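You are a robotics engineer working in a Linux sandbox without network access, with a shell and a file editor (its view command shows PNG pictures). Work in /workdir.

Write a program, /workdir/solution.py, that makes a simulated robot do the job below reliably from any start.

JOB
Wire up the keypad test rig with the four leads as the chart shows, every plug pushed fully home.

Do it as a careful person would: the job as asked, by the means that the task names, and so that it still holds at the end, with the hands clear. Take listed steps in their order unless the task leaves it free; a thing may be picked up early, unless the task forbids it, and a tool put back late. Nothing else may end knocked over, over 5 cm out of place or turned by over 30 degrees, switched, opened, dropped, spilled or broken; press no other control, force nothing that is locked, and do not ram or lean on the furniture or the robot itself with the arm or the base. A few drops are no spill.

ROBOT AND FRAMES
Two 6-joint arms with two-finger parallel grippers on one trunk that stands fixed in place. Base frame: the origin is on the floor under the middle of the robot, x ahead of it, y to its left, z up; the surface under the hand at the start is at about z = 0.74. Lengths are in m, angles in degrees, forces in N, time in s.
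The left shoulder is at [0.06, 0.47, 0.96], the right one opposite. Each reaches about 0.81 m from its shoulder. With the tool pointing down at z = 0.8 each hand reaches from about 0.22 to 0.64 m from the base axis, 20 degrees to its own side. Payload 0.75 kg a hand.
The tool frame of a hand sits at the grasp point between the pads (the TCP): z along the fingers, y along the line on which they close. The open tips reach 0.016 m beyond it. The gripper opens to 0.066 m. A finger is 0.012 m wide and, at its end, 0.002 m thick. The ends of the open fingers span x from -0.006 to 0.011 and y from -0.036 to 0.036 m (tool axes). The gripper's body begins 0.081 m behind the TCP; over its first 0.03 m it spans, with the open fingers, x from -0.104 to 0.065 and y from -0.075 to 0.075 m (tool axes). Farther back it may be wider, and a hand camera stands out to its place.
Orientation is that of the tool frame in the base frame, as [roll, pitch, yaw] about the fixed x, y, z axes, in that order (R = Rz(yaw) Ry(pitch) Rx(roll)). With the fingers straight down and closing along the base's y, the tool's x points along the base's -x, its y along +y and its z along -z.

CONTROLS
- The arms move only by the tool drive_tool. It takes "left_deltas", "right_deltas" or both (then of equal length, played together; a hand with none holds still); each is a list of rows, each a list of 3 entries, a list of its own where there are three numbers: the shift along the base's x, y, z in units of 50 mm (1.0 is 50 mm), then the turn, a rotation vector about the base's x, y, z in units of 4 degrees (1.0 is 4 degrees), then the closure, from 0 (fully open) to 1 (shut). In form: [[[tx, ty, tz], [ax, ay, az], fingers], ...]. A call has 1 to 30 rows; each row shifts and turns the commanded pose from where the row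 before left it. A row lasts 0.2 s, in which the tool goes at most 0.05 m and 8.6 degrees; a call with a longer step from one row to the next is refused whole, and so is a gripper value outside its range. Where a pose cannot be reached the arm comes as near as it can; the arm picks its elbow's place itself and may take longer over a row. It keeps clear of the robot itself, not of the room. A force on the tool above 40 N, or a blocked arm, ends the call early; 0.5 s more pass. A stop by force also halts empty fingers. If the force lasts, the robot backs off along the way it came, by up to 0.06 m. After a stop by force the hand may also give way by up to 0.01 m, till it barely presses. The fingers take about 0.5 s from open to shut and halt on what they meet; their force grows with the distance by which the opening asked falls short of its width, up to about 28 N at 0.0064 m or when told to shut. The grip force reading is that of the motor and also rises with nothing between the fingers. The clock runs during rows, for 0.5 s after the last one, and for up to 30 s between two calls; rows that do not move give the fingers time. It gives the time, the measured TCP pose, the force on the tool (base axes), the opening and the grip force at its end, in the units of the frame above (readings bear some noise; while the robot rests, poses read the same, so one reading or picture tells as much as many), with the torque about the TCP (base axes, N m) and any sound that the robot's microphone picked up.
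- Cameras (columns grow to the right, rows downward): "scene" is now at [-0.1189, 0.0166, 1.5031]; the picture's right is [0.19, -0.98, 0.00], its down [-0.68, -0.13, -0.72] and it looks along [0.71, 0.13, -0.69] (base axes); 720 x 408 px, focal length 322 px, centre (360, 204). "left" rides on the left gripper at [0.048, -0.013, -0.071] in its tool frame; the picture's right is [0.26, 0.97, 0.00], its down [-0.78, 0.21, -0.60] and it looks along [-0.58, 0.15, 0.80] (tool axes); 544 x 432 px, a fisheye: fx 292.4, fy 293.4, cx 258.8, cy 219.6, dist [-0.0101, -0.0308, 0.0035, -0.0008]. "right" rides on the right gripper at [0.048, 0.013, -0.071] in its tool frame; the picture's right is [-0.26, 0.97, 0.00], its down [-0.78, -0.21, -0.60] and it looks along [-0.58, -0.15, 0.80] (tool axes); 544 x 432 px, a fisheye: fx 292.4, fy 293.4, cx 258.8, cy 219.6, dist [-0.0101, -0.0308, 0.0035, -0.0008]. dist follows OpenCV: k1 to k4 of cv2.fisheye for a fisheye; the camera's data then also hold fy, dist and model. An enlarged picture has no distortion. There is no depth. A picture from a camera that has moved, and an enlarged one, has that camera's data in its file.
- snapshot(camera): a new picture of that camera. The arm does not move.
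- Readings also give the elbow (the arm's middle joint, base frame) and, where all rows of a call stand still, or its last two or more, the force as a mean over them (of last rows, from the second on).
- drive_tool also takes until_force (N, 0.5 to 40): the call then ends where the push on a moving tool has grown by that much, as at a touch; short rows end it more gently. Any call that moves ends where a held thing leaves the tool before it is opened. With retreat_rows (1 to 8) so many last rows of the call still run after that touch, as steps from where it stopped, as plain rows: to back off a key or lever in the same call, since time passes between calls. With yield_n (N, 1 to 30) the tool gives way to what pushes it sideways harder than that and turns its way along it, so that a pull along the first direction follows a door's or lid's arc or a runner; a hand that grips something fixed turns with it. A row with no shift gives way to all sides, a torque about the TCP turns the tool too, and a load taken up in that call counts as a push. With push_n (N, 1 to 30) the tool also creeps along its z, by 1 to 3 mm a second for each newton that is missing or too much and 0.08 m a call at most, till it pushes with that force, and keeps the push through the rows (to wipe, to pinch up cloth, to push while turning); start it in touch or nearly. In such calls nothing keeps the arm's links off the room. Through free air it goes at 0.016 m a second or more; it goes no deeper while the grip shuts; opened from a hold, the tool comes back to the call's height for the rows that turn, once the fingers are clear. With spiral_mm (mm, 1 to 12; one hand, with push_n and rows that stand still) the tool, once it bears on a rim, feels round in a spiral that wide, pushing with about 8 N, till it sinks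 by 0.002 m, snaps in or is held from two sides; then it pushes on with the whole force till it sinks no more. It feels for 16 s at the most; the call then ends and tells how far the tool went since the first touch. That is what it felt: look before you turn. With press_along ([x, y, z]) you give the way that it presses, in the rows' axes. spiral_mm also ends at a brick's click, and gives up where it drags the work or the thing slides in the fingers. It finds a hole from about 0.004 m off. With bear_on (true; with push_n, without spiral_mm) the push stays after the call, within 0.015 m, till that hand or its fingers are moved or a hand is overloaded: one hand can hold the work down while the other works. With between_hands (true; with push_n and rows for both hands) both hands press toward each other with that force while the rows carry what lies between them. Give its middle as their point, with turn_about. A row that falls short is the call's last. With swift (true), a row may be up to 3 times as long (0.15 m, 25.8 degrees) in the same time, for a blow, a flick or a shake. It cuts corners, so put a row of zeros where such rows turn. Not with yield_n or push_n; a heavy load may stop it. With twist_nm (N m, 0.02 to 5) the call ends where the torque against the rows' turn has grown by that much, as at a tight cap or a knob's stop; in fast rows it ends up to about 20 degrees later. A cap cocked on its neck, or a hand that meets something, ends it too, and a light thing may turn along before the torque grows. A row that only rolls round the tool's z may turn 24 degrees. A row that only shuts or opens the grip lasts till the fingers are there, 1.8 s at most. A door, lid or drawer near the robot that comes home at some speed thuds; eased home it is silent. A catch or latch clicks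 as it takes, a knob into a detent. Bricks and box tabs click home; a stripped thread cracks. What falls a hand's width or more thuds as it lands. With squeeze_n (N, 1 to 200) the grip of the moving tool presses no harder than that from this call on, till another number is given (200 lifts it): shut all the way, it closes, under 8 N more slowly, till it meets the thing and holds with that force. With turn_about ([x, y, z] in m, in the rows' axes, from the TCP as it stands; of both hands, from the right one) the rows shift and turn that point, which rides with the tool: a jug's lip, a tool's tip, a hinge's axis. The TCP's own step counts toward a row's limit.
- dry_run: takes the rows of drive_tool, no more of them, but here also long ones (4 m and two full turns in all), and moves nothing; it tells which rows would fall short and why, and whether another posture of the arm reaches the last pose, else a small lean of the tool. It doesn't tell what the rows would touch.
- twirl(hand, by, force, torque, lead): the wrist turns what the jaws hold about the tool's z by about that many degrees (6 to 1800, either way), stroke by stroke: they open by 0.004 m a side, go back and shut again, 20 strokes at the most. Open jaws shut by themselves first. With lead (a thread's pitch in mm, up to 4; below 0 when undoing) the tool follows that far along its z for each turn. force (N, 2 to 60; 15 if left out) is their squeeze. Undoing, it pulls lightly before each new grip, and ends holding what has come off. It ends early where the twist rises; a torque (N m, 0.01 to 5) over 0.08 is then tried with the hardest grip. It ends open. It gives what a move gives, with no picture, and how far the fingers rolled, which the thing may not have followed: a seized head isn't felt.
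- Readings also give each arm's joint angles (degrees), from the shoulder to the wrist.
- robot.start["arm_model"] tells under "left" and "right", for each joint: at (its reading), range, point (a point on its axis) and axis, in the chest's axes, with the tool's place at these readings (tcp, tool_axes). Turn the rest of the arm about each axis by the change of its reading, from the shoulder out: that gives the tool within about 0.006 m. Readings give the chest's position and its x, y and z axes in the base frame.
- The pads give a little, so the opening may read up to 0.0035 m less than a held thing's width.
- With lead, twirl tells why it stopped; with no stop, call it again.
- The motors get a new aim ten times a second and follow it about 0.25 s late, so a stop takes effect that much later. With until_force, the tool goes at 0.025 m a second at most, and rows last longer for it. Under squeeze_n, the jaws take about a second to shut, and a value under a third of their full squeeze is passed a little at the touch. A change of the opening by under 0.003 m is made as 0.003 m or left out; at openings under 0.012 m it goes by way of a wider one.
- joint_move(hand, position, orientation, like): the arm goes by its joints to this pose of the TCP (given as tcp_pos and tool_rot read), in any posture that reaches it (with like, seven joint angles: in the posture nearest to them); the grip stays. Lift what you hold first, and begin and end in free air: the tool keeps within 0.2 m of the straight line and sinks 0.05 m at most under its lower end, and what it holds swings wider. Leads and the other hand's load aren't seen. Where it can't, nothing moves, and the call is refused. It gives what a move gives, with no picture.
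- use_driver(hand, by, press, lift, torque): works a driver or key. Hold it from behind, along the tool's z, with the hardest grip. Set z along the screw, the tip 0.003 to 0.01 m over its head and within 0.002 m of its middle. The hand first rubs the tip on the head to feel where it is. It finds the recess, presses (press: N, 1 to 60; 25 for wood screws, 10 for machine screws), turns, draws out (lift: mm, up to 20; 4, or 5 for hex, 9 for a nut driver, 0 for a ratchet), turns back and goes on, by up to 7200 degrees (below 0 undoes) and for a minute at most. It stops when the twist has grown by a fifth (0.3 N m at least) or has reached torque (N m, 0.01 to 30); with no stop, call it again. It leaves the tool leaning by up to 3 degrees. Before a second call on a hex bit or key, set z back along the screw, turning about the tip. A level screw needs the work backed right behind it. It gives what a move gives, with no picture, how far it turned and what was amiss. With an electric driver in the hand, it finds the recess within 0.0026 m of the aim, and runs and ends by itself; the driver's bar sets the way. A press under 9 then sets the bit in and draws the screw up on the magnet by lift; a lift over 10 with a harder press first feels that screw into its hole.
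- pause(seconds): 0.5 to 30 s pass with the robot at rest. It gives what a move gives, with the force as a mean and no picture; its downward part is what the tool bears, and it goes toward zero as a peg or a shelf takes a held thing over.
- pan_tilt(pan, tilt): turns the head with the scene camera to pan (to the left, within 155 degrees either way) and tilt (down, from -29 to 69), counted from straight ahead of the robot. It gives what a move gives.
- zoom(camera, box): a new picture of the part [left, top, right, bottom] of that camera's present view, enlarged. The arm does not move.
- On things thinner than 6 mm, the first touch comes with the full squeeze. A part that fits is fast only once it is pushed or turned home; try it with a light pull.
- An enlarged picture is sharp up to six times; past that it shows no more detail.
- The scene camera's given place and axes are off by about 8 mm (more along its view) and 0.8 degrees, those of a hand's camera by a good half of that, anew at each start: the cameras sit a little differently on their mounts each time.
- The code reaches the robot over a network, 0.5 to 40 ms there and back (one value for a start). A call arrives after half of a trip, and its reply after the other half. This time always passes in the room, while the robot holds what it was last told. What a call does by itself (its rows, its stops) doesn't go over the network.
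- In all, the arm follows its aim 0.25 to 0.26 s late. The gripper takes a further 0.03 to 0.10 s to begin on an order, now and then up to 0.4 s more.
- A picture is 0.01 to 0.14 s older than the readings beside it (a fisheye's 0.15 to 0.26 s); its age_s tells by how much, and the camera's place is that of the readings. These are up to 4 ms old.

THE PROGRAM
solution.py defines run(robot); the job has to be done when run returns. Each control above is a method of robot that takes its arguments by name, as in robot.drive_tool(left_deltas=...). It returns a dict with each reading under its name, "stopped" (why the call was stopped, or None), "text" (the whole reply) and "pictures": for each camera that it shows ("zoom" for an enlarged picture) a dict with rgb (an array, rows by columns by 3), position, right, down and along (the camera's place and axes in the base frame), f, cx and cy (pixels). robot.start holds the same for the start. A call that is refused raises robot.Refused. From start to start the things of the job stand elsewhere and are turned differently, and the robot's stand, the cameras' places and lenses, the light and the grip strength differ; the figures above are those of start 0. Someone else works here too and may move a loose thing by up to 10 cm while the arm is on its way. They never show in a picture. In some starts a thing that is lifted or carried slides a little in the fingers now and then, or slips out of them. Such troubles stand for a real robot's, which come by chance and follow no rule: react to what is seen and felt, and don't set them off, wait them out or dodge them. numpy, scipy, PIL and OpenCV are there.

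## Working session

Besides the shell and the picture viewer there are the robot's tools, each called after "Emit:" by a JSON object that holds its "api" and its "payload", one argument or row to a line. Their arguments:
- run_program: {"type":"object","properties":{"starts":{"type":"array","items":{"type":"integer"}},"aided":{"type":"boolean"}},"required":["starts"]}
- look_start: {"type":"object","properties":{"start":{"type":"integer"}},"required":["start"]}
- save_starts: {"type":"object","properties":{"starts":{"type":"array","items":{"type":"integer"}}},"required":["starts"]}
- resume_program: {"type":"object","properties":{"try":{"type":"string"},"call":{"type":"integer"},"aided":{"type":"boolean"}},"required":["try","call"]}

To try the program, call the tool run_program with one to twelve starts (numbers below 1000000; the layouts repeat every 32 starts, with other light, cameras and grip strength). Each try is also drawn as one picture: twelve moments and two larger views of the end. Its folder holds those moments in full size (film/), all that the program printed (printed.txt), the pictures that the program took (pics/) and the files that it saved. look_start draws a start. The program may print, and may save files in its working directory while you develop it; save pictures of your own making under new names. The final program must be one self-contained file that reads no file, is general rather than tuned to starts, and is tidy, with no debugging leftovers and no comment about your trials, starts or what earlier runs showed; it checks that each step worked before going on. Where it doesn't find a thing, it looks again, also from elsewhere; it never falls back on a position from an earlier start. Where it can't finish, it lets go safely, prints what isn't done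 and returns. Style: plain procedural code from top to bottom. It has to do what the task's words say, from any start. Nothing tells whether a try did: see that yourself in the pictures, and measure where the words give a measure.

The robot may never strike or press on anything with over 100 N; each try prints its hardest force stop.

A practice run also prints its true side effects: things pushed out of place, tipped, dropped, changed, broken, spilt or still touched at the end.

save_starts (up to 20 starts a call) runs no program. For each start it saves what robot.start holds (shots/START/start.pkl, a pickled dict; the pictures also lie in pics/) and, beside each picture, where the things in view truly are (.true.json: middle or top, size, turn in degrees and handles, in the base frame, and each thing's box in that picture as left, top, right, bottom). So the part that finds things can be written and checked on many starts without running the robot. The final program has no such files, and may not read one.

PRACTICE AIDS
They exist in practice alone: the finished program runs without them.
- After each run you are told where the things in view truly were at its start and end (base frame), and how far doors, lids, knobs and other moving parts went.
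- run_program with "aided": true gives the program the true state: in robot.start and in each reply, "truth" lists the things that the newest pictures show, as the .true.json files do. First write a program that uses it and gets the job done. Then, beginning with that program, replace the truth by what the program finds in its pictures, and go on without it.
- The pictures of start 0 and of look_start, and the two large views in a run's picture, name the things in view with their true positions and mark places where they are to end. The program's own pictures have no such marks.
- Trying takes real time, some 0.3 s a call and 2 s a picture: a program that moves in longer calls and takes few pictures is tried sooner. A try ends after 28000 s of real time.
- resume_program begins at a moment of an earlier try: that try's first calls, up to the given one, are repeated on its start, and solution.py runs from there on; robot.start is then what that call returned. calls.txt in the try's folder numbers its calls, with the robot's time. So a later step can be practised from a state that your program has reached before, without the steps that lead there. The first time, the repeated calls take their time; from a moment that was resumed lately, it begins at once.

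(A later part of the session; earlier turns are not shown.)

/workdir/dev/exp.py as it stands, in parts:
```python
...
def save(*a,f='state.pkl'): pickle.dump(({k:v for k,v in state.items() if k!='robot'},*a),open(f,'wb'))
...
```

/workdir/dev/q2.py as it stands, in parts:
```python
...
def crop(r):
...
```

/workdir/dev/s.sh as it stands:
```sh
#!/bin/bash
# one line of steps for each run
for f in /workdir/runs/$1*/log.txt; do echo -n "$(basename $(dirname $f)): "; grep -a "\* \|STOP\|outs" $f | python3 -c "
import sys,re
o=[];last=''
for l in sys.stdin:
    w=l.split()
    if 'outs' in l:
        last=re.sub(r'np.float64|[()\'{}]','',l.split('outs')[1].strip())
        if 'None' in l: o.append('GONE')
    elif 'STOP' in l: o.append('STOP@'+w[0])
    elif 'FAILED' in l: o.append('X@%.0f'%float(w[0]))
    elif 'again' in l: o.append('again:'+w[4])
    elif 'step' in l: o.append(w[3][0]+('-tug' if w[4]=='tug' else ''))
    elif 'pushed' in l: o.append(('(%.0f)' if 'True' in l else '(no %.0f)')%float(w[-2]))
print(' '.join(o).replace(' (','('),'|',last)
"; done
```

```bash
cd /workdir/dev; ./s.sh 078; grep -a "\* \|options red\|survey\|STOP" ../runs/078_start133/log.txt | cut -c1-220
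```

```text
078_start103: y-tug g(10) g(8) y(8) y(9) b(8) b(7) r(13) r-tug r(11) | TRIG: -0.3, START: -0.2, C: 0.2, ROWS: 0.1, A: 0.2, COLS: 0.1, LAMP: -0.0, 5 V: -0.4
078_start104: r(15) r(12) y(6) y(7) b(9) b-tug b(10) g(10) g(11) | 5 V: 0.4, LAMP: -0.2, C: 0.3, ROWS: 0.4, A: 0.2, COLS: 0.4, TRIG: -0.3, START: -0.2
078_start105: r(15) r(18) g(10) g-tug g(11) b(11) b(9) y-tug y-tug y(13) y(9) | 5 V: 0.3, LAMP: -0.3, TRIG: -0.2, START: 0.1, A: 0.4, COLS: 0.6, C: 0.6, ROWS: 0.3
078_start107: y(8) y-tug y(8) r(15) r-tug r(13) g(7) g-tug g(13) b(10) b(9) | C: 0.6, ROWS: 0.0, 5 V: 0.1, LAMP: -0.2, TRIG: -0.4, START: -0.2, A: 0.2, COLS: 0.1
078_start128: y(7) y(7) b(8) b(8) r-tug X@331 r(16) r-tug GONE r(16) r(13) g(7) g(9) | C: 0.3, ROWS: 0.2, A: 0.2, COLS: 0.1, LAMP: 0.0, 5 V: -0.5, TRIG: -0.6, START: 0.1
078_start129: y(7) y(10) r-tug r(12) r(no 21)(no 0) X@380 again:ROWS(no 22) r(15) g(8) g(11) b(7) b(7) again:C(no 10) | C: 0.5, ROWS: 0.2, 5 V: -0.3, LAMP: 0.2, TRIG: -0.3, START: -0.2, A: 0.5, COLS: 0.7
078_start130: y-tug STOP@75.9 y(7) y(7) r-tug r(14) r(no 21)(11) GONE y(6) GONE y(10) g(7) g(9) b(7) b(9) | C: 0.3, ROWS: 0.4, 5 V: -0.4, LAMP: 0.6, TRIG: -0.5, START: -0.4, A: 0.6, COLS: 0.5
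078_start133: y-tug X@82 y-tug y(9) y-tug y(7) r(11) r STOP@406.6 X@411 again:C(no 22) again:ROWS(no 22) r X@548 GONE y(7) GONE y-tug X@660 GONE y(9) GONE y(7) g(8) g(8) b(8) b(9) | C: 0.3, ROWS: 0.1, 5 V: -0.3, TRIG: -0.5, START: -0.1, A: 0.1, COLS: 0.2
078_start134: r(17) r(12) g(7) g(9) y(8) y-tug y-tug y X@534 y(7) b(7) b(7) | 5 V: -0.2, LAMP: -0.2, TRIG: -0.3, START: -0.3, C: 0.3, ROWS: -0.2, A: 0.3, COLS: 0.5
078_start138: r(12) y(8) r(12) y(7) g-tug g(6) g(9) b(12) b(7) | 5 V: -0.3, C: 0.2, LAMP: -0.3, ROWS: 0.3, TRIG: -0.5, START: -0.3, A: 0.3, COLS: 0.3
078_start140: g(8) g-tug g-tug g(9) r(13) r(15) y(8) y(8) b(9) b(10) again:LAMP(no 9) | TRIG: -0.4, START: -0.2, 5 V: -0.4, LAMP: 0.1, C: 0.2, ROWS: 0.4, A: 0.2, COLS: 0.2
078_start143: r-tug STOP@78.9 r-tug r(18) r STOP@264.5 STOP@287.2(11) g(10) g(9) y(8) y(8) b(8) b(7) | LAMP: -0.5, 5 V: -0.3, TRIG: -0.3, START: -0.3, C: 0.5, ROWS: 0.2, A: 0.6, COLS: 0.3
  55.9 #017 survey call 51
  55.9    options red [(array([-93.17, 158.82]), 85), (array([-126.26, -232.42]), -93)] 0 [(1.1, 'l-connect'), (0.7, 'r-connect')]
  55.9  * step yellow tug left -1.42 [-40.66 199.58] [-40.  22. -12.] 0.03 [-161.36  200.  ]
  81.9  * FAILED
  89.3 #021 survey call 70
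  89.3    options red [(array([-93.17, 158.81]), 85), (array([-126.29, -232.43]), -93)] 0 [(1.1, 'l-connect'), (0.7, 'r-connect')]
  89.3  * step yellow tug left 0.42 [-46.58 162.08] [-20.  22. -12.] 0.03 [-203.65  220.78]
 136.8 #025 survey call 96
 136.8    options red [(array([-93.2 , 158.87]), 85), (array([-126.25, -232.45]), -93)] 0 [(1.1, 'l-connect'), (0.7, 'r-connect')]
 136.8  * step yellow connect left 2.10 [-110.33  277.88] [ 0. 26.  0.] C [-206.76  391.11]
 200.6  * pushed C True left old [16.21  0.42 -1.63] 9.12 1
 210.1 #033 survey call 146
 210.1    options red [(array([-93.06, 158.96]), 85), (array([-126.24, -232.43]), -93)] 3 [(4.2, 'l-connect'), (3.7, 'r-connect')]
 210.1  * step yellow tug left 5.16 [-135.3    18.98] [ 0. 22.  0.] 0.02 [-140.1   141.35]
 256.0 #037 survey call 173
 256.0    options red [(array([-92.84, 158.81]), 84), (array([-126.24, -232.14]), -93)] 0 [(1.2, 'l-connect'), (0.7, 'r-connect')]
 256.0  * step yellow connect left 5.63 [-137.7    41.83] [ 8. 26.  8.] ROWS None
 304.0  * pushed ROWS True left new [14.02 -0.45 -0.25] 7.46 1
 313.8 #045 survey call 218
 313.8    options red [(array([-92.82, 158.8 ]), 84), (array([-126.23, -232.13]), -93)] 0 [(2.6, 'l-connect'), (0.7, 'r-connect')]
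 313.8  * step red connect right 0.69 [-126.23 -232.13] [ 0. 26.  0.] 5 V [-121.   -217.25]
 366.9  * pushed 5 V True right old [10.52  0.62 -0.  ] 11.32 0
 377.1 #053 survey call 270
 377.1    options red [(array([-98.03, 126.67]), 67)] 0 [(0.0, 'l-connect')]
 377.1  * step red connect left 0.02 [-98.03 126.67] [ 0. 26.  0.] LAMP None
 406.6  STOP stopped in row 9 (left hand): the held thing left the tool; the commanded pose is now the 
 410.9  * FAILED
 417.9  * step again C 2.23
 457.9  * pushed C False left new [19.68  0.61 -0.81] 21.77 1
 467.3  * step again ROWS 2.72
 508.6  * pushed ROWS False left new [16.84  0.35 -0.33] 21.72 1
 518.1 #066 survey call 356
 518.1    options red [(array([-75.87,  -3.69]), 10)] 0 [(2.0, 'l-connect')]
 518.1  * step red connect left 1.99 [-75.87  -3.69] [ 0. 26.  0.] LAMP None
 548.1  * FAILED
 563.8 #072 survey call 386
 563.8    options red [(array([-110.67,   11.5 ]), 40)] 0 [(9.4, 'l-connect'), (5.8, 'l-tug')]
 563.8  * step yellow connect left 2.80 [-32.84 178.45] [ 0. 26.  0.] C [-53.09 182.84]
 612.2  * pushed C True left new [14.99  0.49 -0.33] 7.25 1
 621.8 #080 survey call 432
 621.8    options red [(array([-73.06,  41.72]), 90)] 0 [(13.1, 'l-connect')]
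 621.8  * step yellow tug left 4.73 [-81.69  80.84] [ 0. 22.  0.] 0.02 [-161.36   79.95]
 660.1  * FAILED
 668.1 #086 survey call 463
 668.1    options red [(array([-72.26,  45.75]), 91)] 0 [(13.0, 'l-connect')]
 668.1  * step yellow connect left -0.01 [-57.31 131.15] [ 0. 26.  0.] ROWS None
 719.3  * pushed ROWS True left new [15.03 -0.76 -1.26] 9.24 1
 729.2 #094 survey call 509
 729.2    options red [(array([-56.45,  35.98]), 100)] 0 [(14.3, 'l-connect')]
 729.2  * step yellow connect left -0.01 [-22.16 240.96] [ 0. 26.  0.] C None
 777.2  * pushed C True left new [14.84  0.31 -0.61] 7.44 1
 786.7 #102 survey call 554
 786.7    options red [(array([-65.48,  38.28]), 96)] 0 [(13.7, 'l-connect')]
 786.7  * step green connect left 3.29 [-153.85  277.65] [ 0. 26.  0.] TRIG [-158.88  377.24]
 848.1  * pushed TRIG True left old [18.29  0.24 -1.86] 7.74 1
 857.9 #110 survey call 604
 857.9    options red [(array([-67.01,  38.28]), 100)] 0 [(14.3, 'l-connect')]
 857.9  * step green connect left 2.00 [-157.58 -121.85] [ 0. 26.  0.] START None
 909.3  * pushed START True left new [16.9  -0.65 -1.1 ] 7.71 1
 919.6 #118 survey call 652
 919.6    options red [(array([-66.11,  40.8 ]), 100)] 0 []
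 919.6  * step blue connect left 4.77 [-259.99  314.28] [ 8. 20.  8.] A [-257.73  295.65]
 971.8  * pushed A True left new [14.31  0.75  0.12] 8.01 1
 980.7 #126 survey call 697
 980.7    options red [(array([-66.16,  40.63]), 100)] 0 []
 980.7  * step blue connect left -0.01 [-229.37 -133.87] [ 0. 26.  0.] COLS None
1033.6  * pushed COLS True left new [14.42  0.11 -0.76] 9.23 1
1043.6 #134 survey call 743
1043.6    options red [(array([-65.96,  40.28]), 100)] 0 []
1049.1 #135 hand survey call 745
1057.6 #136 hand survey call 748
1062.5 #137 hand survey call 750
```

```bash
cd /workdir/dev; cat u.py; python - <<'E'
from PIL import Image
import glob
def mont(run,nums,out):
    ims=[Image.open(f'../runs/{run}/m{n:03d}.png').crop((60,0,850,300)) for n in nums]
    W,H=ims[0].size;M=Image.new('RGB',(W*2,H*((len(ims)+1)//2)))
    for i,im in enumerate(ims): M.paste(im,(i%2*W,i//2*H))
    M.save(out)
mont('078_start133',[17,25,37,45,53,66,72,134],'/tmp/a.png')
E
```

```text
import json,numpy as np,cv2
from PIL import Image
def load(path):
    p=json.load(open(path.replace('.png','.json')))
    for k in('position','right','down','along','dist'):
        if k in p: p[k]=np.array(p[k])
    p['rgb']=np.array(Image.open(path).convert('RGB'))
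    return p
def ray(p,u,v):
    d=p['right']*(u-p['cx'])/p['f']+p['down']*(v-p['cy'])/p['f']+p['along']
    return d/np.linalg.norm(d)
def onz(p,u,v,z=0.74):
    d=ray(p,u,v); return p['position']+d*(z-p['position'][2])/d[2]
def montage(fs,out='/tmp/m.png',cols=2,scale=1):
    ims=[Image.open(f).convert('RGB') if isinstance(f,str) else Image.fromarray(f) for f in fs]
    ims=[i.resize((int(i.width*scale),int(i.height*scale)),Image.LANCZOS) for i in ims]
    w=max(i.width for i in ims);h=max(i.height for i in ims)
    W=Image.new('RGB',(w*cols,h*((len(ims)+cols-1)//cols)))
    for i,m in enumerate(ims): W.paste(m,((i%cols)*w,(i//cols)*h))
    W.save(out)
def plot(series,size=(320,200),line=True,title=''):
    im=np.full((size[1],size[0],3),255,np.uint8)
    X=np.concatenate([s[0] for s in series]);Y=np.concatenate([s[1] for s in series])
    f=lambda x,y:(int(30+(x-X.min())/(np.ptp(X)+1e-9)*(size[0]-40)),int(size[1]-20-(y-Y.min())/(np.ptp(Y)+1e-9)*(size[1]-40)))
    for (x,y),c in zip(series,[(0,0,200),(200,0,0),(0,150,0),(150,0,150)]*3):
        P=[f(a,b) for a,b in zip(x,y)]
        for p in P: cv2.circle(im,p,2,c,-1)
        if line: cv2.polylines(im,[np.array(P)],False,c,1)
    cv2.putText(im,'%s y %.2f..%.2f'%(title,Y.min(),Y.max()),(2,12),0,.42,(0,0,0),1);cv2.putText(im,'x %.2f..%.2f'%(X.min(),X.max()),(60,size[1]-4),0,.42,(0,0,0),1)
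    return im
def pic_of(run,call):
    import glob
    calls=[int(l.split()[0]) for l in open(run+'/calls.txt') if l.split()[-1]=='zoom']
    return load(sorted(glob.glob(run+'/pics/*_zoom.png'),key=lambda f:int(f.split('/')[-1].split('_')[0]))[calls.index(call)])
```

View /tmp/a.png

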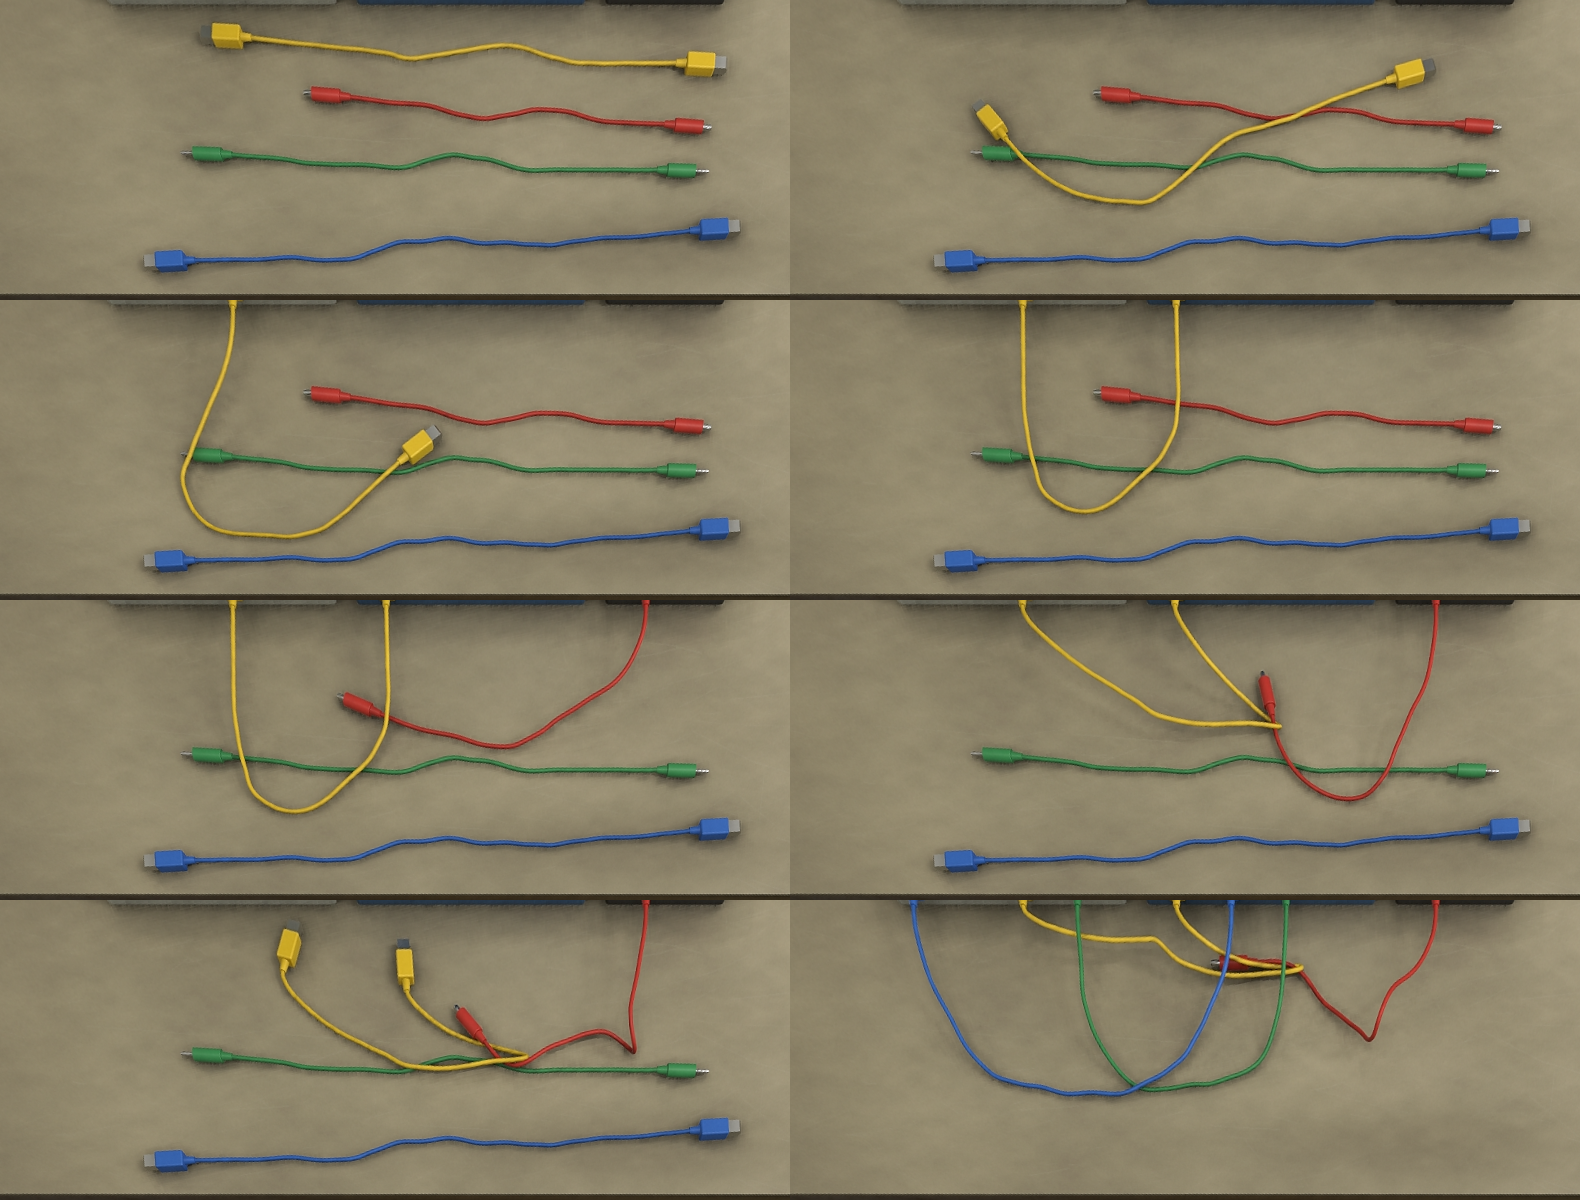

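```bash
cd /workdir/dev; cat > mm.py <<'E'
import sys,glob
from PIL import Image,ImageDraw
ims=[]
for a in sys.argv[1:]:
    r,_,ns=a.partition(':');r='../runs/'+r.replace('_','_start')
    fs=sorted(glob.glob(r+'/m*.png'))
    if ns: fs=[r+'/m%03d.png'%int(n) for n in ns.split(',')]
    for f in fs:
        im=Image.open(f).crop((60,0,850,290)).resize((526,193),Image.LANCZOS);ImageDraw.Draw(im).text((3,180),f[8:],fill=(255,255,255));ims.append(im)
W,H=ims[0].size;M=Image.new('RGB',(W*3,H*((len(ims)+2)//3)))
for i,im in enumerate(ims): M.paste(im,(i%3*W,i//3*H))
M.save('/tmp/a.png')
E
for r in 128 130 143; do echo == $r; grep -a "\* \|survey\|STOP" ../runs/078_start$r/log.txt | cut -c1-150 | head -32; done
```

```text
== 128
  56.1 #017 survey call 51
  56.1  * step yellow connect left 2.10 [-75.37 393.02] [ 0. 26. -8.] C [-98.65 397.3 ]
 108.7  * pushed C True left new [13.89  1.02 -0.25] 7.15 1
 118.0 #025 survey call 97
 118.0  * step yellow connect left 1.07 [-115.64 -110.43] [ 0. 26.  0.] ROWS None
 166.6  * pushed ROWS True left new [13.81  0.56  0.01] 7.28 1
 176.5 #033 survey call 141
 176.5  * step blue connect left 0.30 [-139.09  342.95] [ 0. 20.  0.] A [-220.    419.11]
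 234.8  * pushed A True left old [13.77  1.23 -0.33] 7.60 1
 243.9 #041 survey call 188
 243.9  * step blue connect left 0.11 [-135.59 -125.33] [ 0. 26.  0.] COLS None
 295.8  * pushed COLS True left old [16.18  1.2  -1.56] 7.77 1
 305.9 #049 survey call 235
 305.9  * step red tug right 6.09 [ -36.47 -155.08] [40. 22. 12.] 0.03 [-161.36 -160.04]
 330.7  * FAILED
 338.8 #053 survey call 255
 338.8  * step red connect left 7.73 [-51.51 177.29] [-15.  26. -16.] LAMP [-224.92  118.29]
 402.3  * pushed LAMP True left new [10.48  1.21  1.37] 16.20 0
 412.7 #061 survey call 314
 412.7  * step red tug left 5.89 [-53.42 -71.93] [40. 22.  0.] 0.03 [-181.35 -100.16]
 464.2 #065 survey call 343
 464.2  * step red connect left 5.47 [-99.81 -95.19] [ 0. 26.  0.] LAMP [-120.3   -92.12]
 519.4  * pushed LAMP True left new [10.24  1.72  1.6 ] 15.53 0
 529.7 #073 survey call 401
 529.7  * step red connect right -0.01 [-121.68 -101.99] [ 0. 26.  0.] 5 V None
 578.0  * pushed 5 V True right new [9.21 1.08 0.01] 12.66 0
 588.1 #081 survey call 453
 588.1  * step green connect left 0.03 [-196.45  341.56] [ 0. 26.  0.] TRIG [-199.7   337.27]
 640.7  * pushed TRIG True left new [16.39  1.09 -0.47] 7.18 1
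 650.5 #089 survey call 500
 650.5  * step green connect left -0.01 [-186.16 -153.68] [ 0. 26.  0.] START None
 704.1  * pushed START True left old [16.74  0.87 -1.88] 9.30 1
== 130
  55.1 #017 survey call 51
  55.1  * step yellow tug left -1.47 [-39.56 100.6 ] [-20.  22. -12.] 0.03 [-221.35  160.14]
  75.9  STOP stopped in row 1 (left hand): the force on the tool passed its limit at 40 N (the readings
 102.8 #021 survey call 78
 102.8  * step yellow connect left 3.49 [-86.56 160.66] [ 0. 26.  0.] C [-102.75  360.99]
 166.2  * pushed C True left old [13.74 -0.5  -0.78] 7.07 1
 175.8 #029 survey call 126
 175.8  * step yellow connect left -0.01 [-114.17  -58.1 ] [ 0. 26.  0.] ROWS None
 224.5  * pushed ROWS True left old [13.92 -0.18 -1.  ] 7.31 1
 234.8 #037 survey call 172
 234.8  * step red tug left -2.00 [-70.28 194.73] [  0.  22. -12.] 0.02 [-161.36  200.04]
 277.5 #041 survey call 199
 277.5  * step red connect right 2.91 [-38.23 -83.34] [15. 26. 16.] 5 V [-52.89 -69.38]
 330.1  * pushed 5 V True right old [11.71 -1.55  0.2 ] 13.89 0
 339.7 #049 survey call 254
 339.7  * step red connect left 3.13 [-128.21  140.3 ] [ 0. 26.  0.] LAMP None
 399.1  * pushed LAMP False left new [9.3  0.75 1.14] 21.20 0
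 414.5  * pushed LAMP True left new [14.14  1.47  0.59] 11.33 0.40
 425.2 #057 survey call 326
 425.2  * step yellow connect left 3.30 [-68.04 176.27] [ 0. 26.  0.] C [-87.5  169.14]
 472.7  * pushed C True left old [13.97 -0.14 -0.97] 5.97 1
 483.0 #065 survey call 373
 483.0  * step yellow connect left 1.64 [-76.34 118.47] [ 0. 26.  0.] ROWS None
 534.9  * pushed ROWS True left new [13.64  0.48 -0.98] 9.66 1
 546.1 #073 survey call 419
 546.1  * step green connect left 0.86 [-177.61  321.1 ] [ 0. 26.  0.] TRIG [-104.25  376.75]
 600.2  * pushed TRIG True left old [15.93 -0.29 -1.55] 7.23 1
 610.1 #081 survey call 465
 610.1  * step green connect left 3.99 [-137.92 -143.6 ] [ 0. 26. 16.] START None
 668.2  * pushed START True left old [17.33 -1.28 -1.65] 9.44 1
 678.6 #089 survey call 514
 678.6  * step blue connect left 0.34 [-227.58  279.66] [ 0. 26.  0.] A [-220.36  397.27]
== 143
  55.8 #017 survey call 51
  55.8  * step red tug left -1.22 [-33.1  112.86] [-40.  22. -12.] 0.03 [-163.31  241.73]
  78.9  STOP stopped in row 4 (left hand): the held thing left the tool; the commanded pose is now the 
  90.6 #021 survey call 73
  90.6  * step red tug left 0.30 [-54.96  60.39] [-20.  22.   0.] 0.03 [-221.    239.08]
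 141.5 #025 survey call 100
 141.5  * step red connect left 5.99 [-77.75 240.36] [ 0. 26.  8.] LAMP [-98.43 242.39]
 198.5  * pushed LAMP True left new [ 9.63 -1.58  0.77] 17.51 0
 209.7 #033 survey call 159
 209.7  * step red connect right 3.72 [-86.53  43.8 ] [ 0. 26. 16.] 5 V None
 264.5  STOP stopped in row 1 (right hand): the force on the tool passed its limit at 40 N (the reading
 287.2  STOP stopped in row 3 (right hand): the force on the tool passed its limit at 40 N (the reading
 319.9  * pushed 5 V True right old [10.41 -0.26 -0.26] 10.62 0
 330.2 #044 survey call 263
 330.2  * step green connect left 2.37 [-39.9  263.84] [-8. 26. -8.] TRIG [-133.39  416.47]
 391.6  * pushed TRIG True left new [14.42 -1.67 -1.68] 9.77 1
 401.4 #052 survey call 311
 401.4  * step green connect left -0.01 [-118.39  -54.61] [ 0. 26.  0.] START None
 454.0  * pushed START True left new [14.99 -1.02 -0.98] 9.20 1
 464.6 #060 survey call 358
 464.6  * step yellow connect left -0.01 [-154.59  377.76] [ 0. 26.  0.] C [-154.59  357.03]
 513.5  * pushed C True left old [12.42 -1.39 -0.82] 7.91 1
 523.1 #068 survey call 402
 523.1  * step yellow connect left 0.53 [-123.63 -130.06] [ 0. 26.  0.] ROWS None
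 572.9  * pushed ROWS True left old [12.23 -1.2  -0.77] 7.78 1
 582.6 #076 survey call 447
 582.6  * step blue connect left -0.01 [-175.3   448.81] [ 0. 26.  0.] A [-175.95  428.09]
 632.9  * pushed A True left old [12.06 -0.63 -0.76] 8.39 1
 642.7 #084 survey call 492
 642.7  * step blue connect left -0.01 [-192.71 -109.47] [ 0. 26.  0.] COLS None
 692.9  * pushed COLS True left new [11.04 -0.91 -0.51] 7.08 1
```

```bash
cd /workdir/dev; python mm.py 078_128:17,49,53,61,65,73 078_130:17,37,41,49,57,65 078_143:17,21,25,33,44,52; awk '$1>209 && $1<322' ../runs/078_start143/log.txt | cut -c1-200 | head -70
```

```text
 209.7  outs {'LAMP': np.float64(-0.7)}
 209.7 #033 survey call 159
 209.7    options red [(array([-86.53,  43.8 ]), 41)] 0 [(3.7, 'r-connect'), (5.8, 'l-tug'), (5.3, 'r-tug')]
 209.7    options green [(array([-39.81, 264.06]), 60), (array([-114.82, -224.02]), -90)] 3 [(5.4, 'l-connect'), (11.1, 'l-tug')]
 209.7    options yellow [(array([-154.62,  376.76]), 90), (array([-125.34, -123.71]), -85)] 3 [(4.0, 'l-connect'), (19.3, 'l-connect'), (10.6, 'l-tug')]
 209.7    options blue [(array([-175.23,  448.79]), 88), (array([-192.97, -123.21]), -90)] 3 [(3.6, 'l-connect'), (8.0, 'l-connect')]
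 209.7  * step red connect right 3.72 [-86.53  43.8 ] [ 0. 26. 16.] 5 V None
 217.9 #034 plug red 1.00 roll 0
 217.9    off [ 2.73 -0.45 -0.06] mm [-0.97 -0.96  2.53] deg
 219.3 #035 plug red 0.98 roll 0
 219.3    off [-1.13  0.72  1.24] mm [ 0.24  1.25 -0.39] deg
 220.6 #036 plug red 1.00 roll 0
 220.6    off [-1.3   0.07  0.43] mm [-2.93  1.25 -0.01] deg
 226.5    touch 2.90 [-96.72  28.58 -21.02] [-11.6 -16.   10.2]
 228.4    touch 0.00 [-96.52  28.68 -21.02] [ -8.8 -12.2   7.8]
 228.4    down [ 2.51 -1.53  2.91] mm [ 3.68 -0.25 -0.48] deg [42.67 24.69 16.02] [ -8.8 -12.2   7.8]
 229.8    shut 0.0103 [-11.  -14.4   6.6]
 232.1 #037 plug red 1.00 roll 0
 232.1    held [-1.8  -0.06 -2.84] mm [-0.01 -2.13  0.34] deg
 238.3    at [-48.95  -1.87   8.38]
 239.8    at [-36.61   1.47   0.37]
 239.8 #038 plug red 1.00 roll 0
 239.8    held [-1.67 -0.23 -1.53] mm [-0.01 -6.25  0.39] deg
 239.8    socket 0.82 [-0.03  0.18]
 239.8    miss [-36.52   1.33   2.24] [ -46.49 -167.69    1.48] mm [-0.1  -4.27 -0.05] deg TRUE None
 241.3    at [-30.67  -0.02   0.43]
 242.4    at [-25.62  -0.19   0.24]
 243.6    at [-19.62  -0.44  -1.46]
 243.6 #039 plug red 1.00 roll 0
 243.6    held [-1.78 -0.21 -1.47] mm [-0.01 -5.97  0.34] deg
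 243.6    socket 0.81 [0.5  0.18]
 243.6    miss [-19.84  -0.9   -1.56] [ -29.84 -169.92   -1.48] mm [ 0.04  0.51 -0.13] deg TRUE None
 244.8    at [-16.32   1.54  -0.22]
 245.9    at [-13.04  -0.36  -0.46]
 247.1    at [-8.24 -0.1  -1.36]
 247.1 #040 plug red 1.00 roll 0
 247.1    held [-2.07 -0.18 -1.34] mm [ 0.   -5.51  0.25] deg
 247.1    socket 0.80 [0.06 0.08]
 247.1    miss [-8.56 -0.15 -1.34] [ -18.55 -169.16   -1.18] mm [-0.05  0.98 -0.16] deg TRUE None
 247.1    lined call 186
 247.9    push [-6.16 -0.21  0.46] 0.00 [-10.   -8.6   1.9] [-0.37 19.51  0.01] []
 248.7    push [-3.56  0.49  0.36] 0.04 [-10.4  -9.3   1.6] [-0.37 19.51  0.01] []
 249.4    push [-1.66  0.09  0.26] -0.00 [-10.9 -10.    1.9] [-0.37 19.51  0.01] []
 250.2    push [ 0.64 -0.11  0.96] 0.25 [-10.4  -9.6   2.8] [-0.37 19.51  0.01] []
 250.9    push [ 1.89  0.01 -0.13] 0.33 [-13.2 -11.1   2.2] [-0.44 19.31 -0.18] []
 251.6    push [ 2.36  0.07 -0.28] 0.85 [-13.9 -11.    3.9] [-0.47 19.21 -0.27] []
 252.4    push [ 2.54  0.02 -0.03] 1.69 [-13.4 -10.    2.7] [-0.11 19.11 -0.37] []
 253.1    push [ 3.57 -0.05  0.12] 2.66 [-7.8 -4.1  3.8] [-0.14 19.21 -0.18] []
 253.8    push [ 3.67 -0.05  0.12] 3.27 [-11.1  -4.5   1.9] [-0.14 19.21 -0.18] []
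 254.7    push [ 3.87 -0.09  0.12] 4.27 [-14.6  -8.8   2.7] [ 0.03 19.2  -0.28] []
 255.4    push [ 4.07  0.25 -0.08] 5.27 [-13.6  -7.    5.7] [ 0.06 19.2  -0.19] []
 256.2    push [ 4.99 -0.26 -0.04] 6.27 [-14.4  -6.    3.6] [-0.01 19.3  -0.09] []
 256.9    push [ 6.09 -0.28 -0.14] 7.27 [-22.5 -14.4   5.5] [-0.11 19.31 -0.37] []
 257.6    push [ 6.19 -0.28 -0.14] 8.27 [-19.3  -9.1   4.5] [-0.11 19.31 -0.37] []
 258.4    push [ 6.59 -0.28 -0.24] 9.27 [-15.1  -4.6   5.2] [-0.11 19.31 -0.37] []
 259.1    push [ 6.59 -0.28 -0.04] 10.27 [-23.2 -10.7   5.6] [-0.11 19.31 -0.37] []
 259.9    push [ 7.94  0.06 -0.34] 11.27 [-16.3  -4.7   4.1] [-0.07 19.5  -0.28] []
 260.6    push [ 8.04 -0.04 -0.44] 12.27 [-30.7 -15.1   4.8] [-0.07 19.5  -0.28] []
 261.3    push [ 8.84 -0.09 -0.44] 13.27 [-29.1 -15.1   4.7] [ 0.3  19.5  -0.38] []
 262.1    push [ 9.14 -0.04 -0.54] 14.27 [-29.2 -12.7   7. ] [ 0.2  19.5  -0.38] []
 262.8    push [ 9.24 -0.04 -0.54] 15.27 [-26.1  -9.2   5.6] [ 0.2  19.5  -0.38] []
 263.5    push [ 9.24 -0.09 -0.54] 16.27 [-30.6 -13.4   6.5] [ 0.1  19.5  -0.38] []
 264.5  STOP stopped in row 1 (right hand): the force on the tool passed its limit at 40 N (the reading
 264.5    push [ 8.69  0.37 -1.14] 17.27 [1.7 1.9 3.5] [-0.01 19.3  -0.37] ['stops so far: 1, the hardest at 40 N']
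 265.3    push [ 8.17  0.32 -0.98] 0.00 [-10.1  -8.8   0.2] [-0.11 19.21 -0.37] ['stops so far: 1, the hardest at 40 N']
 266.0    push [ 8.14  0.31 -1.03] 1.25 [-11.6  -7.6   1.7] [ 0.09 19.1  -0.38] ['stops so far: 1, the hardest at 40 N']
 266.8    push [ 8.14  0.31 -1.03] 2.29 [-4.7 -1.2  2.1] [ 0.09 19.1  -0.38] ['stops so far: 1, the hardest at 40 N']
 267.5    push [ 8.11  0.21 -0.98] 3.32 [-15.3 -11.1   0.1] [ 0.09 19.   -0.38] ['stops so far: 1, the hardest at 40 N']
 269.8    push [ 8.19  0.26 -1.04] 5.32 [-16.2  -9.5   0.6] [ 0.73 19.29 -0.57] ['stops so far: 1, the hardest at 40 N']
 272.2    push [ 8.49  0.37 -1.64] 7.32 [-15.6  -6.4   1.8] [ 0.79 19.29 -0.67] ['stops so far: 1, the hardest at 40 N']
```

View /tmp/a.png

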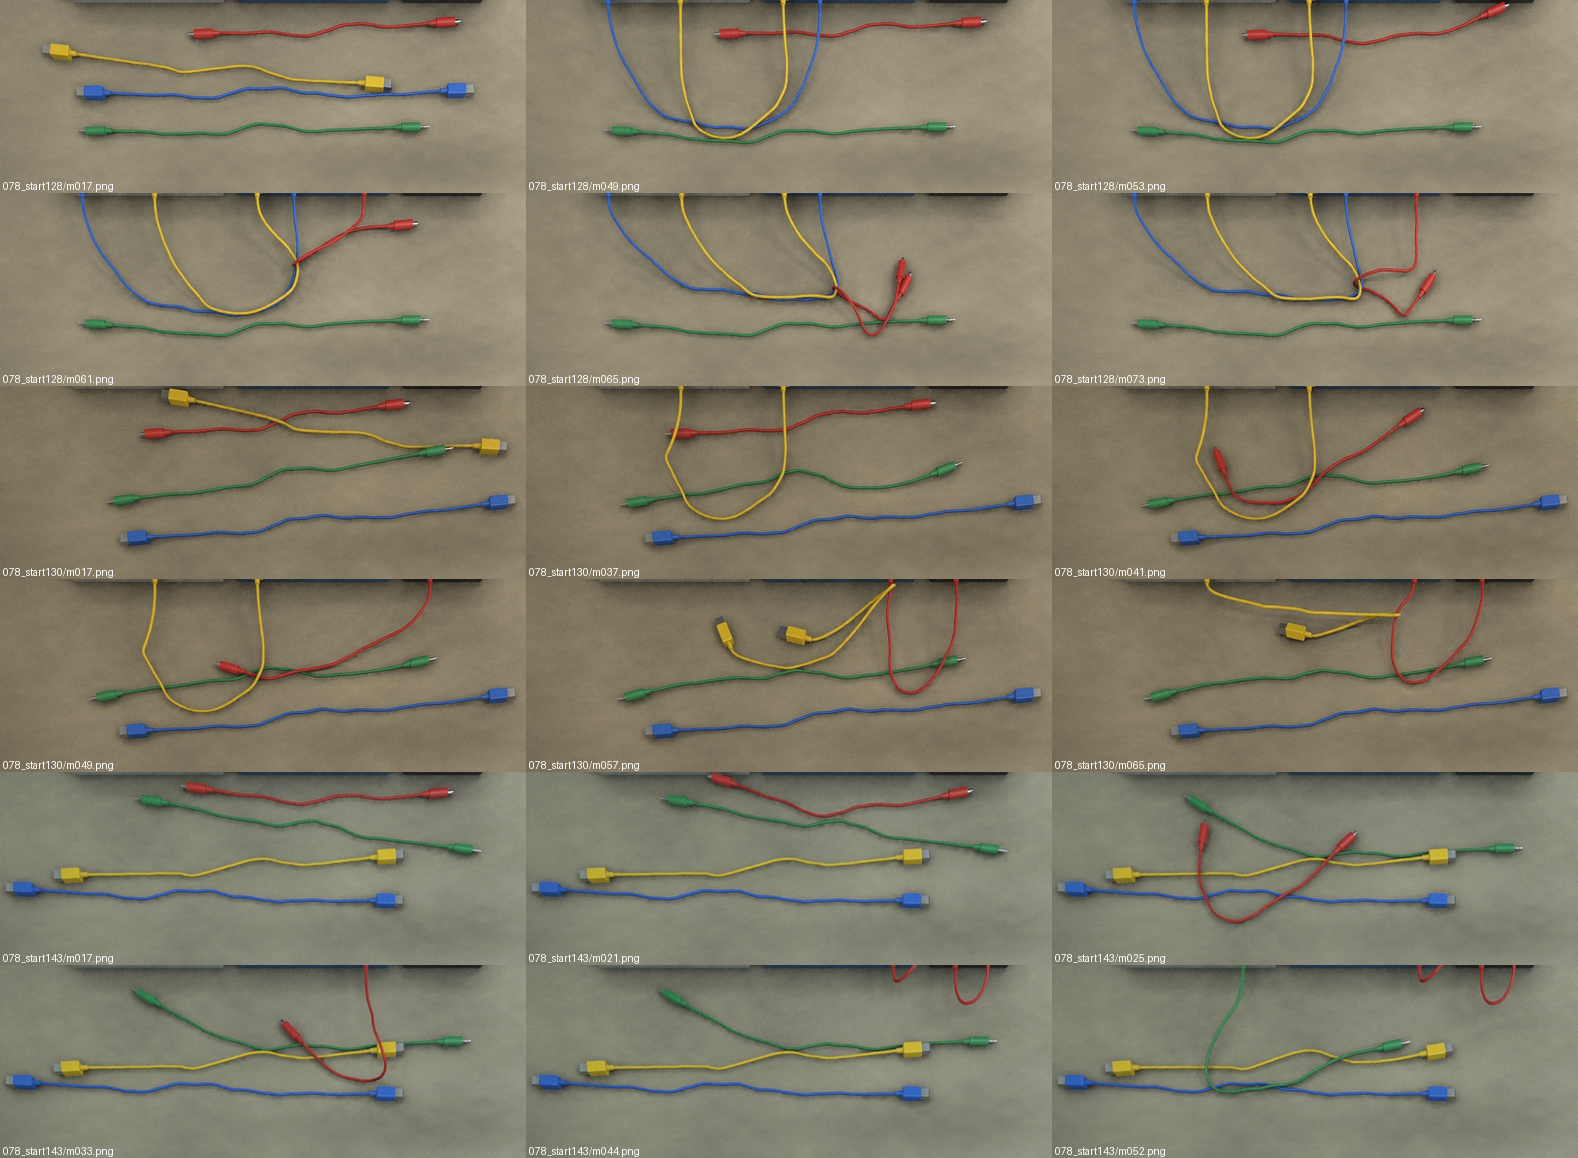

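```bash
cd /workdir/dev; cat > ab.py <<'E'
import glob,sys,re,numpy as np,collections
D=collections.defaultdict(list)
for pat in sys.argv[1:]:
  for f in sorted(glob.glob('/workdir/runs/%s*/log.txt'%pat)):
    again=False;row=[]
    for l in open(f,errors='ignore'):
        if '* step' in l: again='again' in l
        m=re.search(r'pushed (.*) (True|False) (left|right) (new|old) \[.*\] ([\d.]+)',l)
        if m and not again:
            kind={'5 V':'red','LAMP':'red','TRIG':'green','START':'green'}.get(m[1],'flat')
            row.append((kind,m[4],float(m[5]),m[2]=='True'))
    for k,v,p,ok in row:
        D[k,v].append(p if ok else 25)
for k in sorted(D): print(k,len(D[k]),'%.1f'%np.mean(D[k]),np.round(sorted(D[k])).astype(int))
E
python ab.py 077 078; mkdir old10; cp p*.py old10/
```

```text
('flat', 'new') 38 8.2 [ 7  7  7  7  7  7  7  7  7  7  7  7  7  7  8  8  8  8  8  8  8  8  8  8
  8  9  9  9  9  9  9  9  9 10 10 10 11 12]
('flat', 'old') 31 8.1 [ 5  6  6  7  7  7  7  7  7  7  7  8  8  8  8  8  8  8  8  8  8  9  9  9
  9  9 10 10 10 11 13]
('green', 'new') 14 9.1 [ 7  8  8  8  8  9  9  9 10 10 10 10 10 11]
('green', 'old') 18 9.3 [ 6  7  7  7  8  8  8  9  9  9  9  9 10 11 11 11 13 13]
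('red', 'new') 17 16.1 [11 11 12 12 12 12 13 15 16 16 16 17 18 18 25 25 25]
('red', 'old') 18 13.2 [11 11 11 11 11 12 12 12 13 13 13 14 15 15 15 15 16 16]
```

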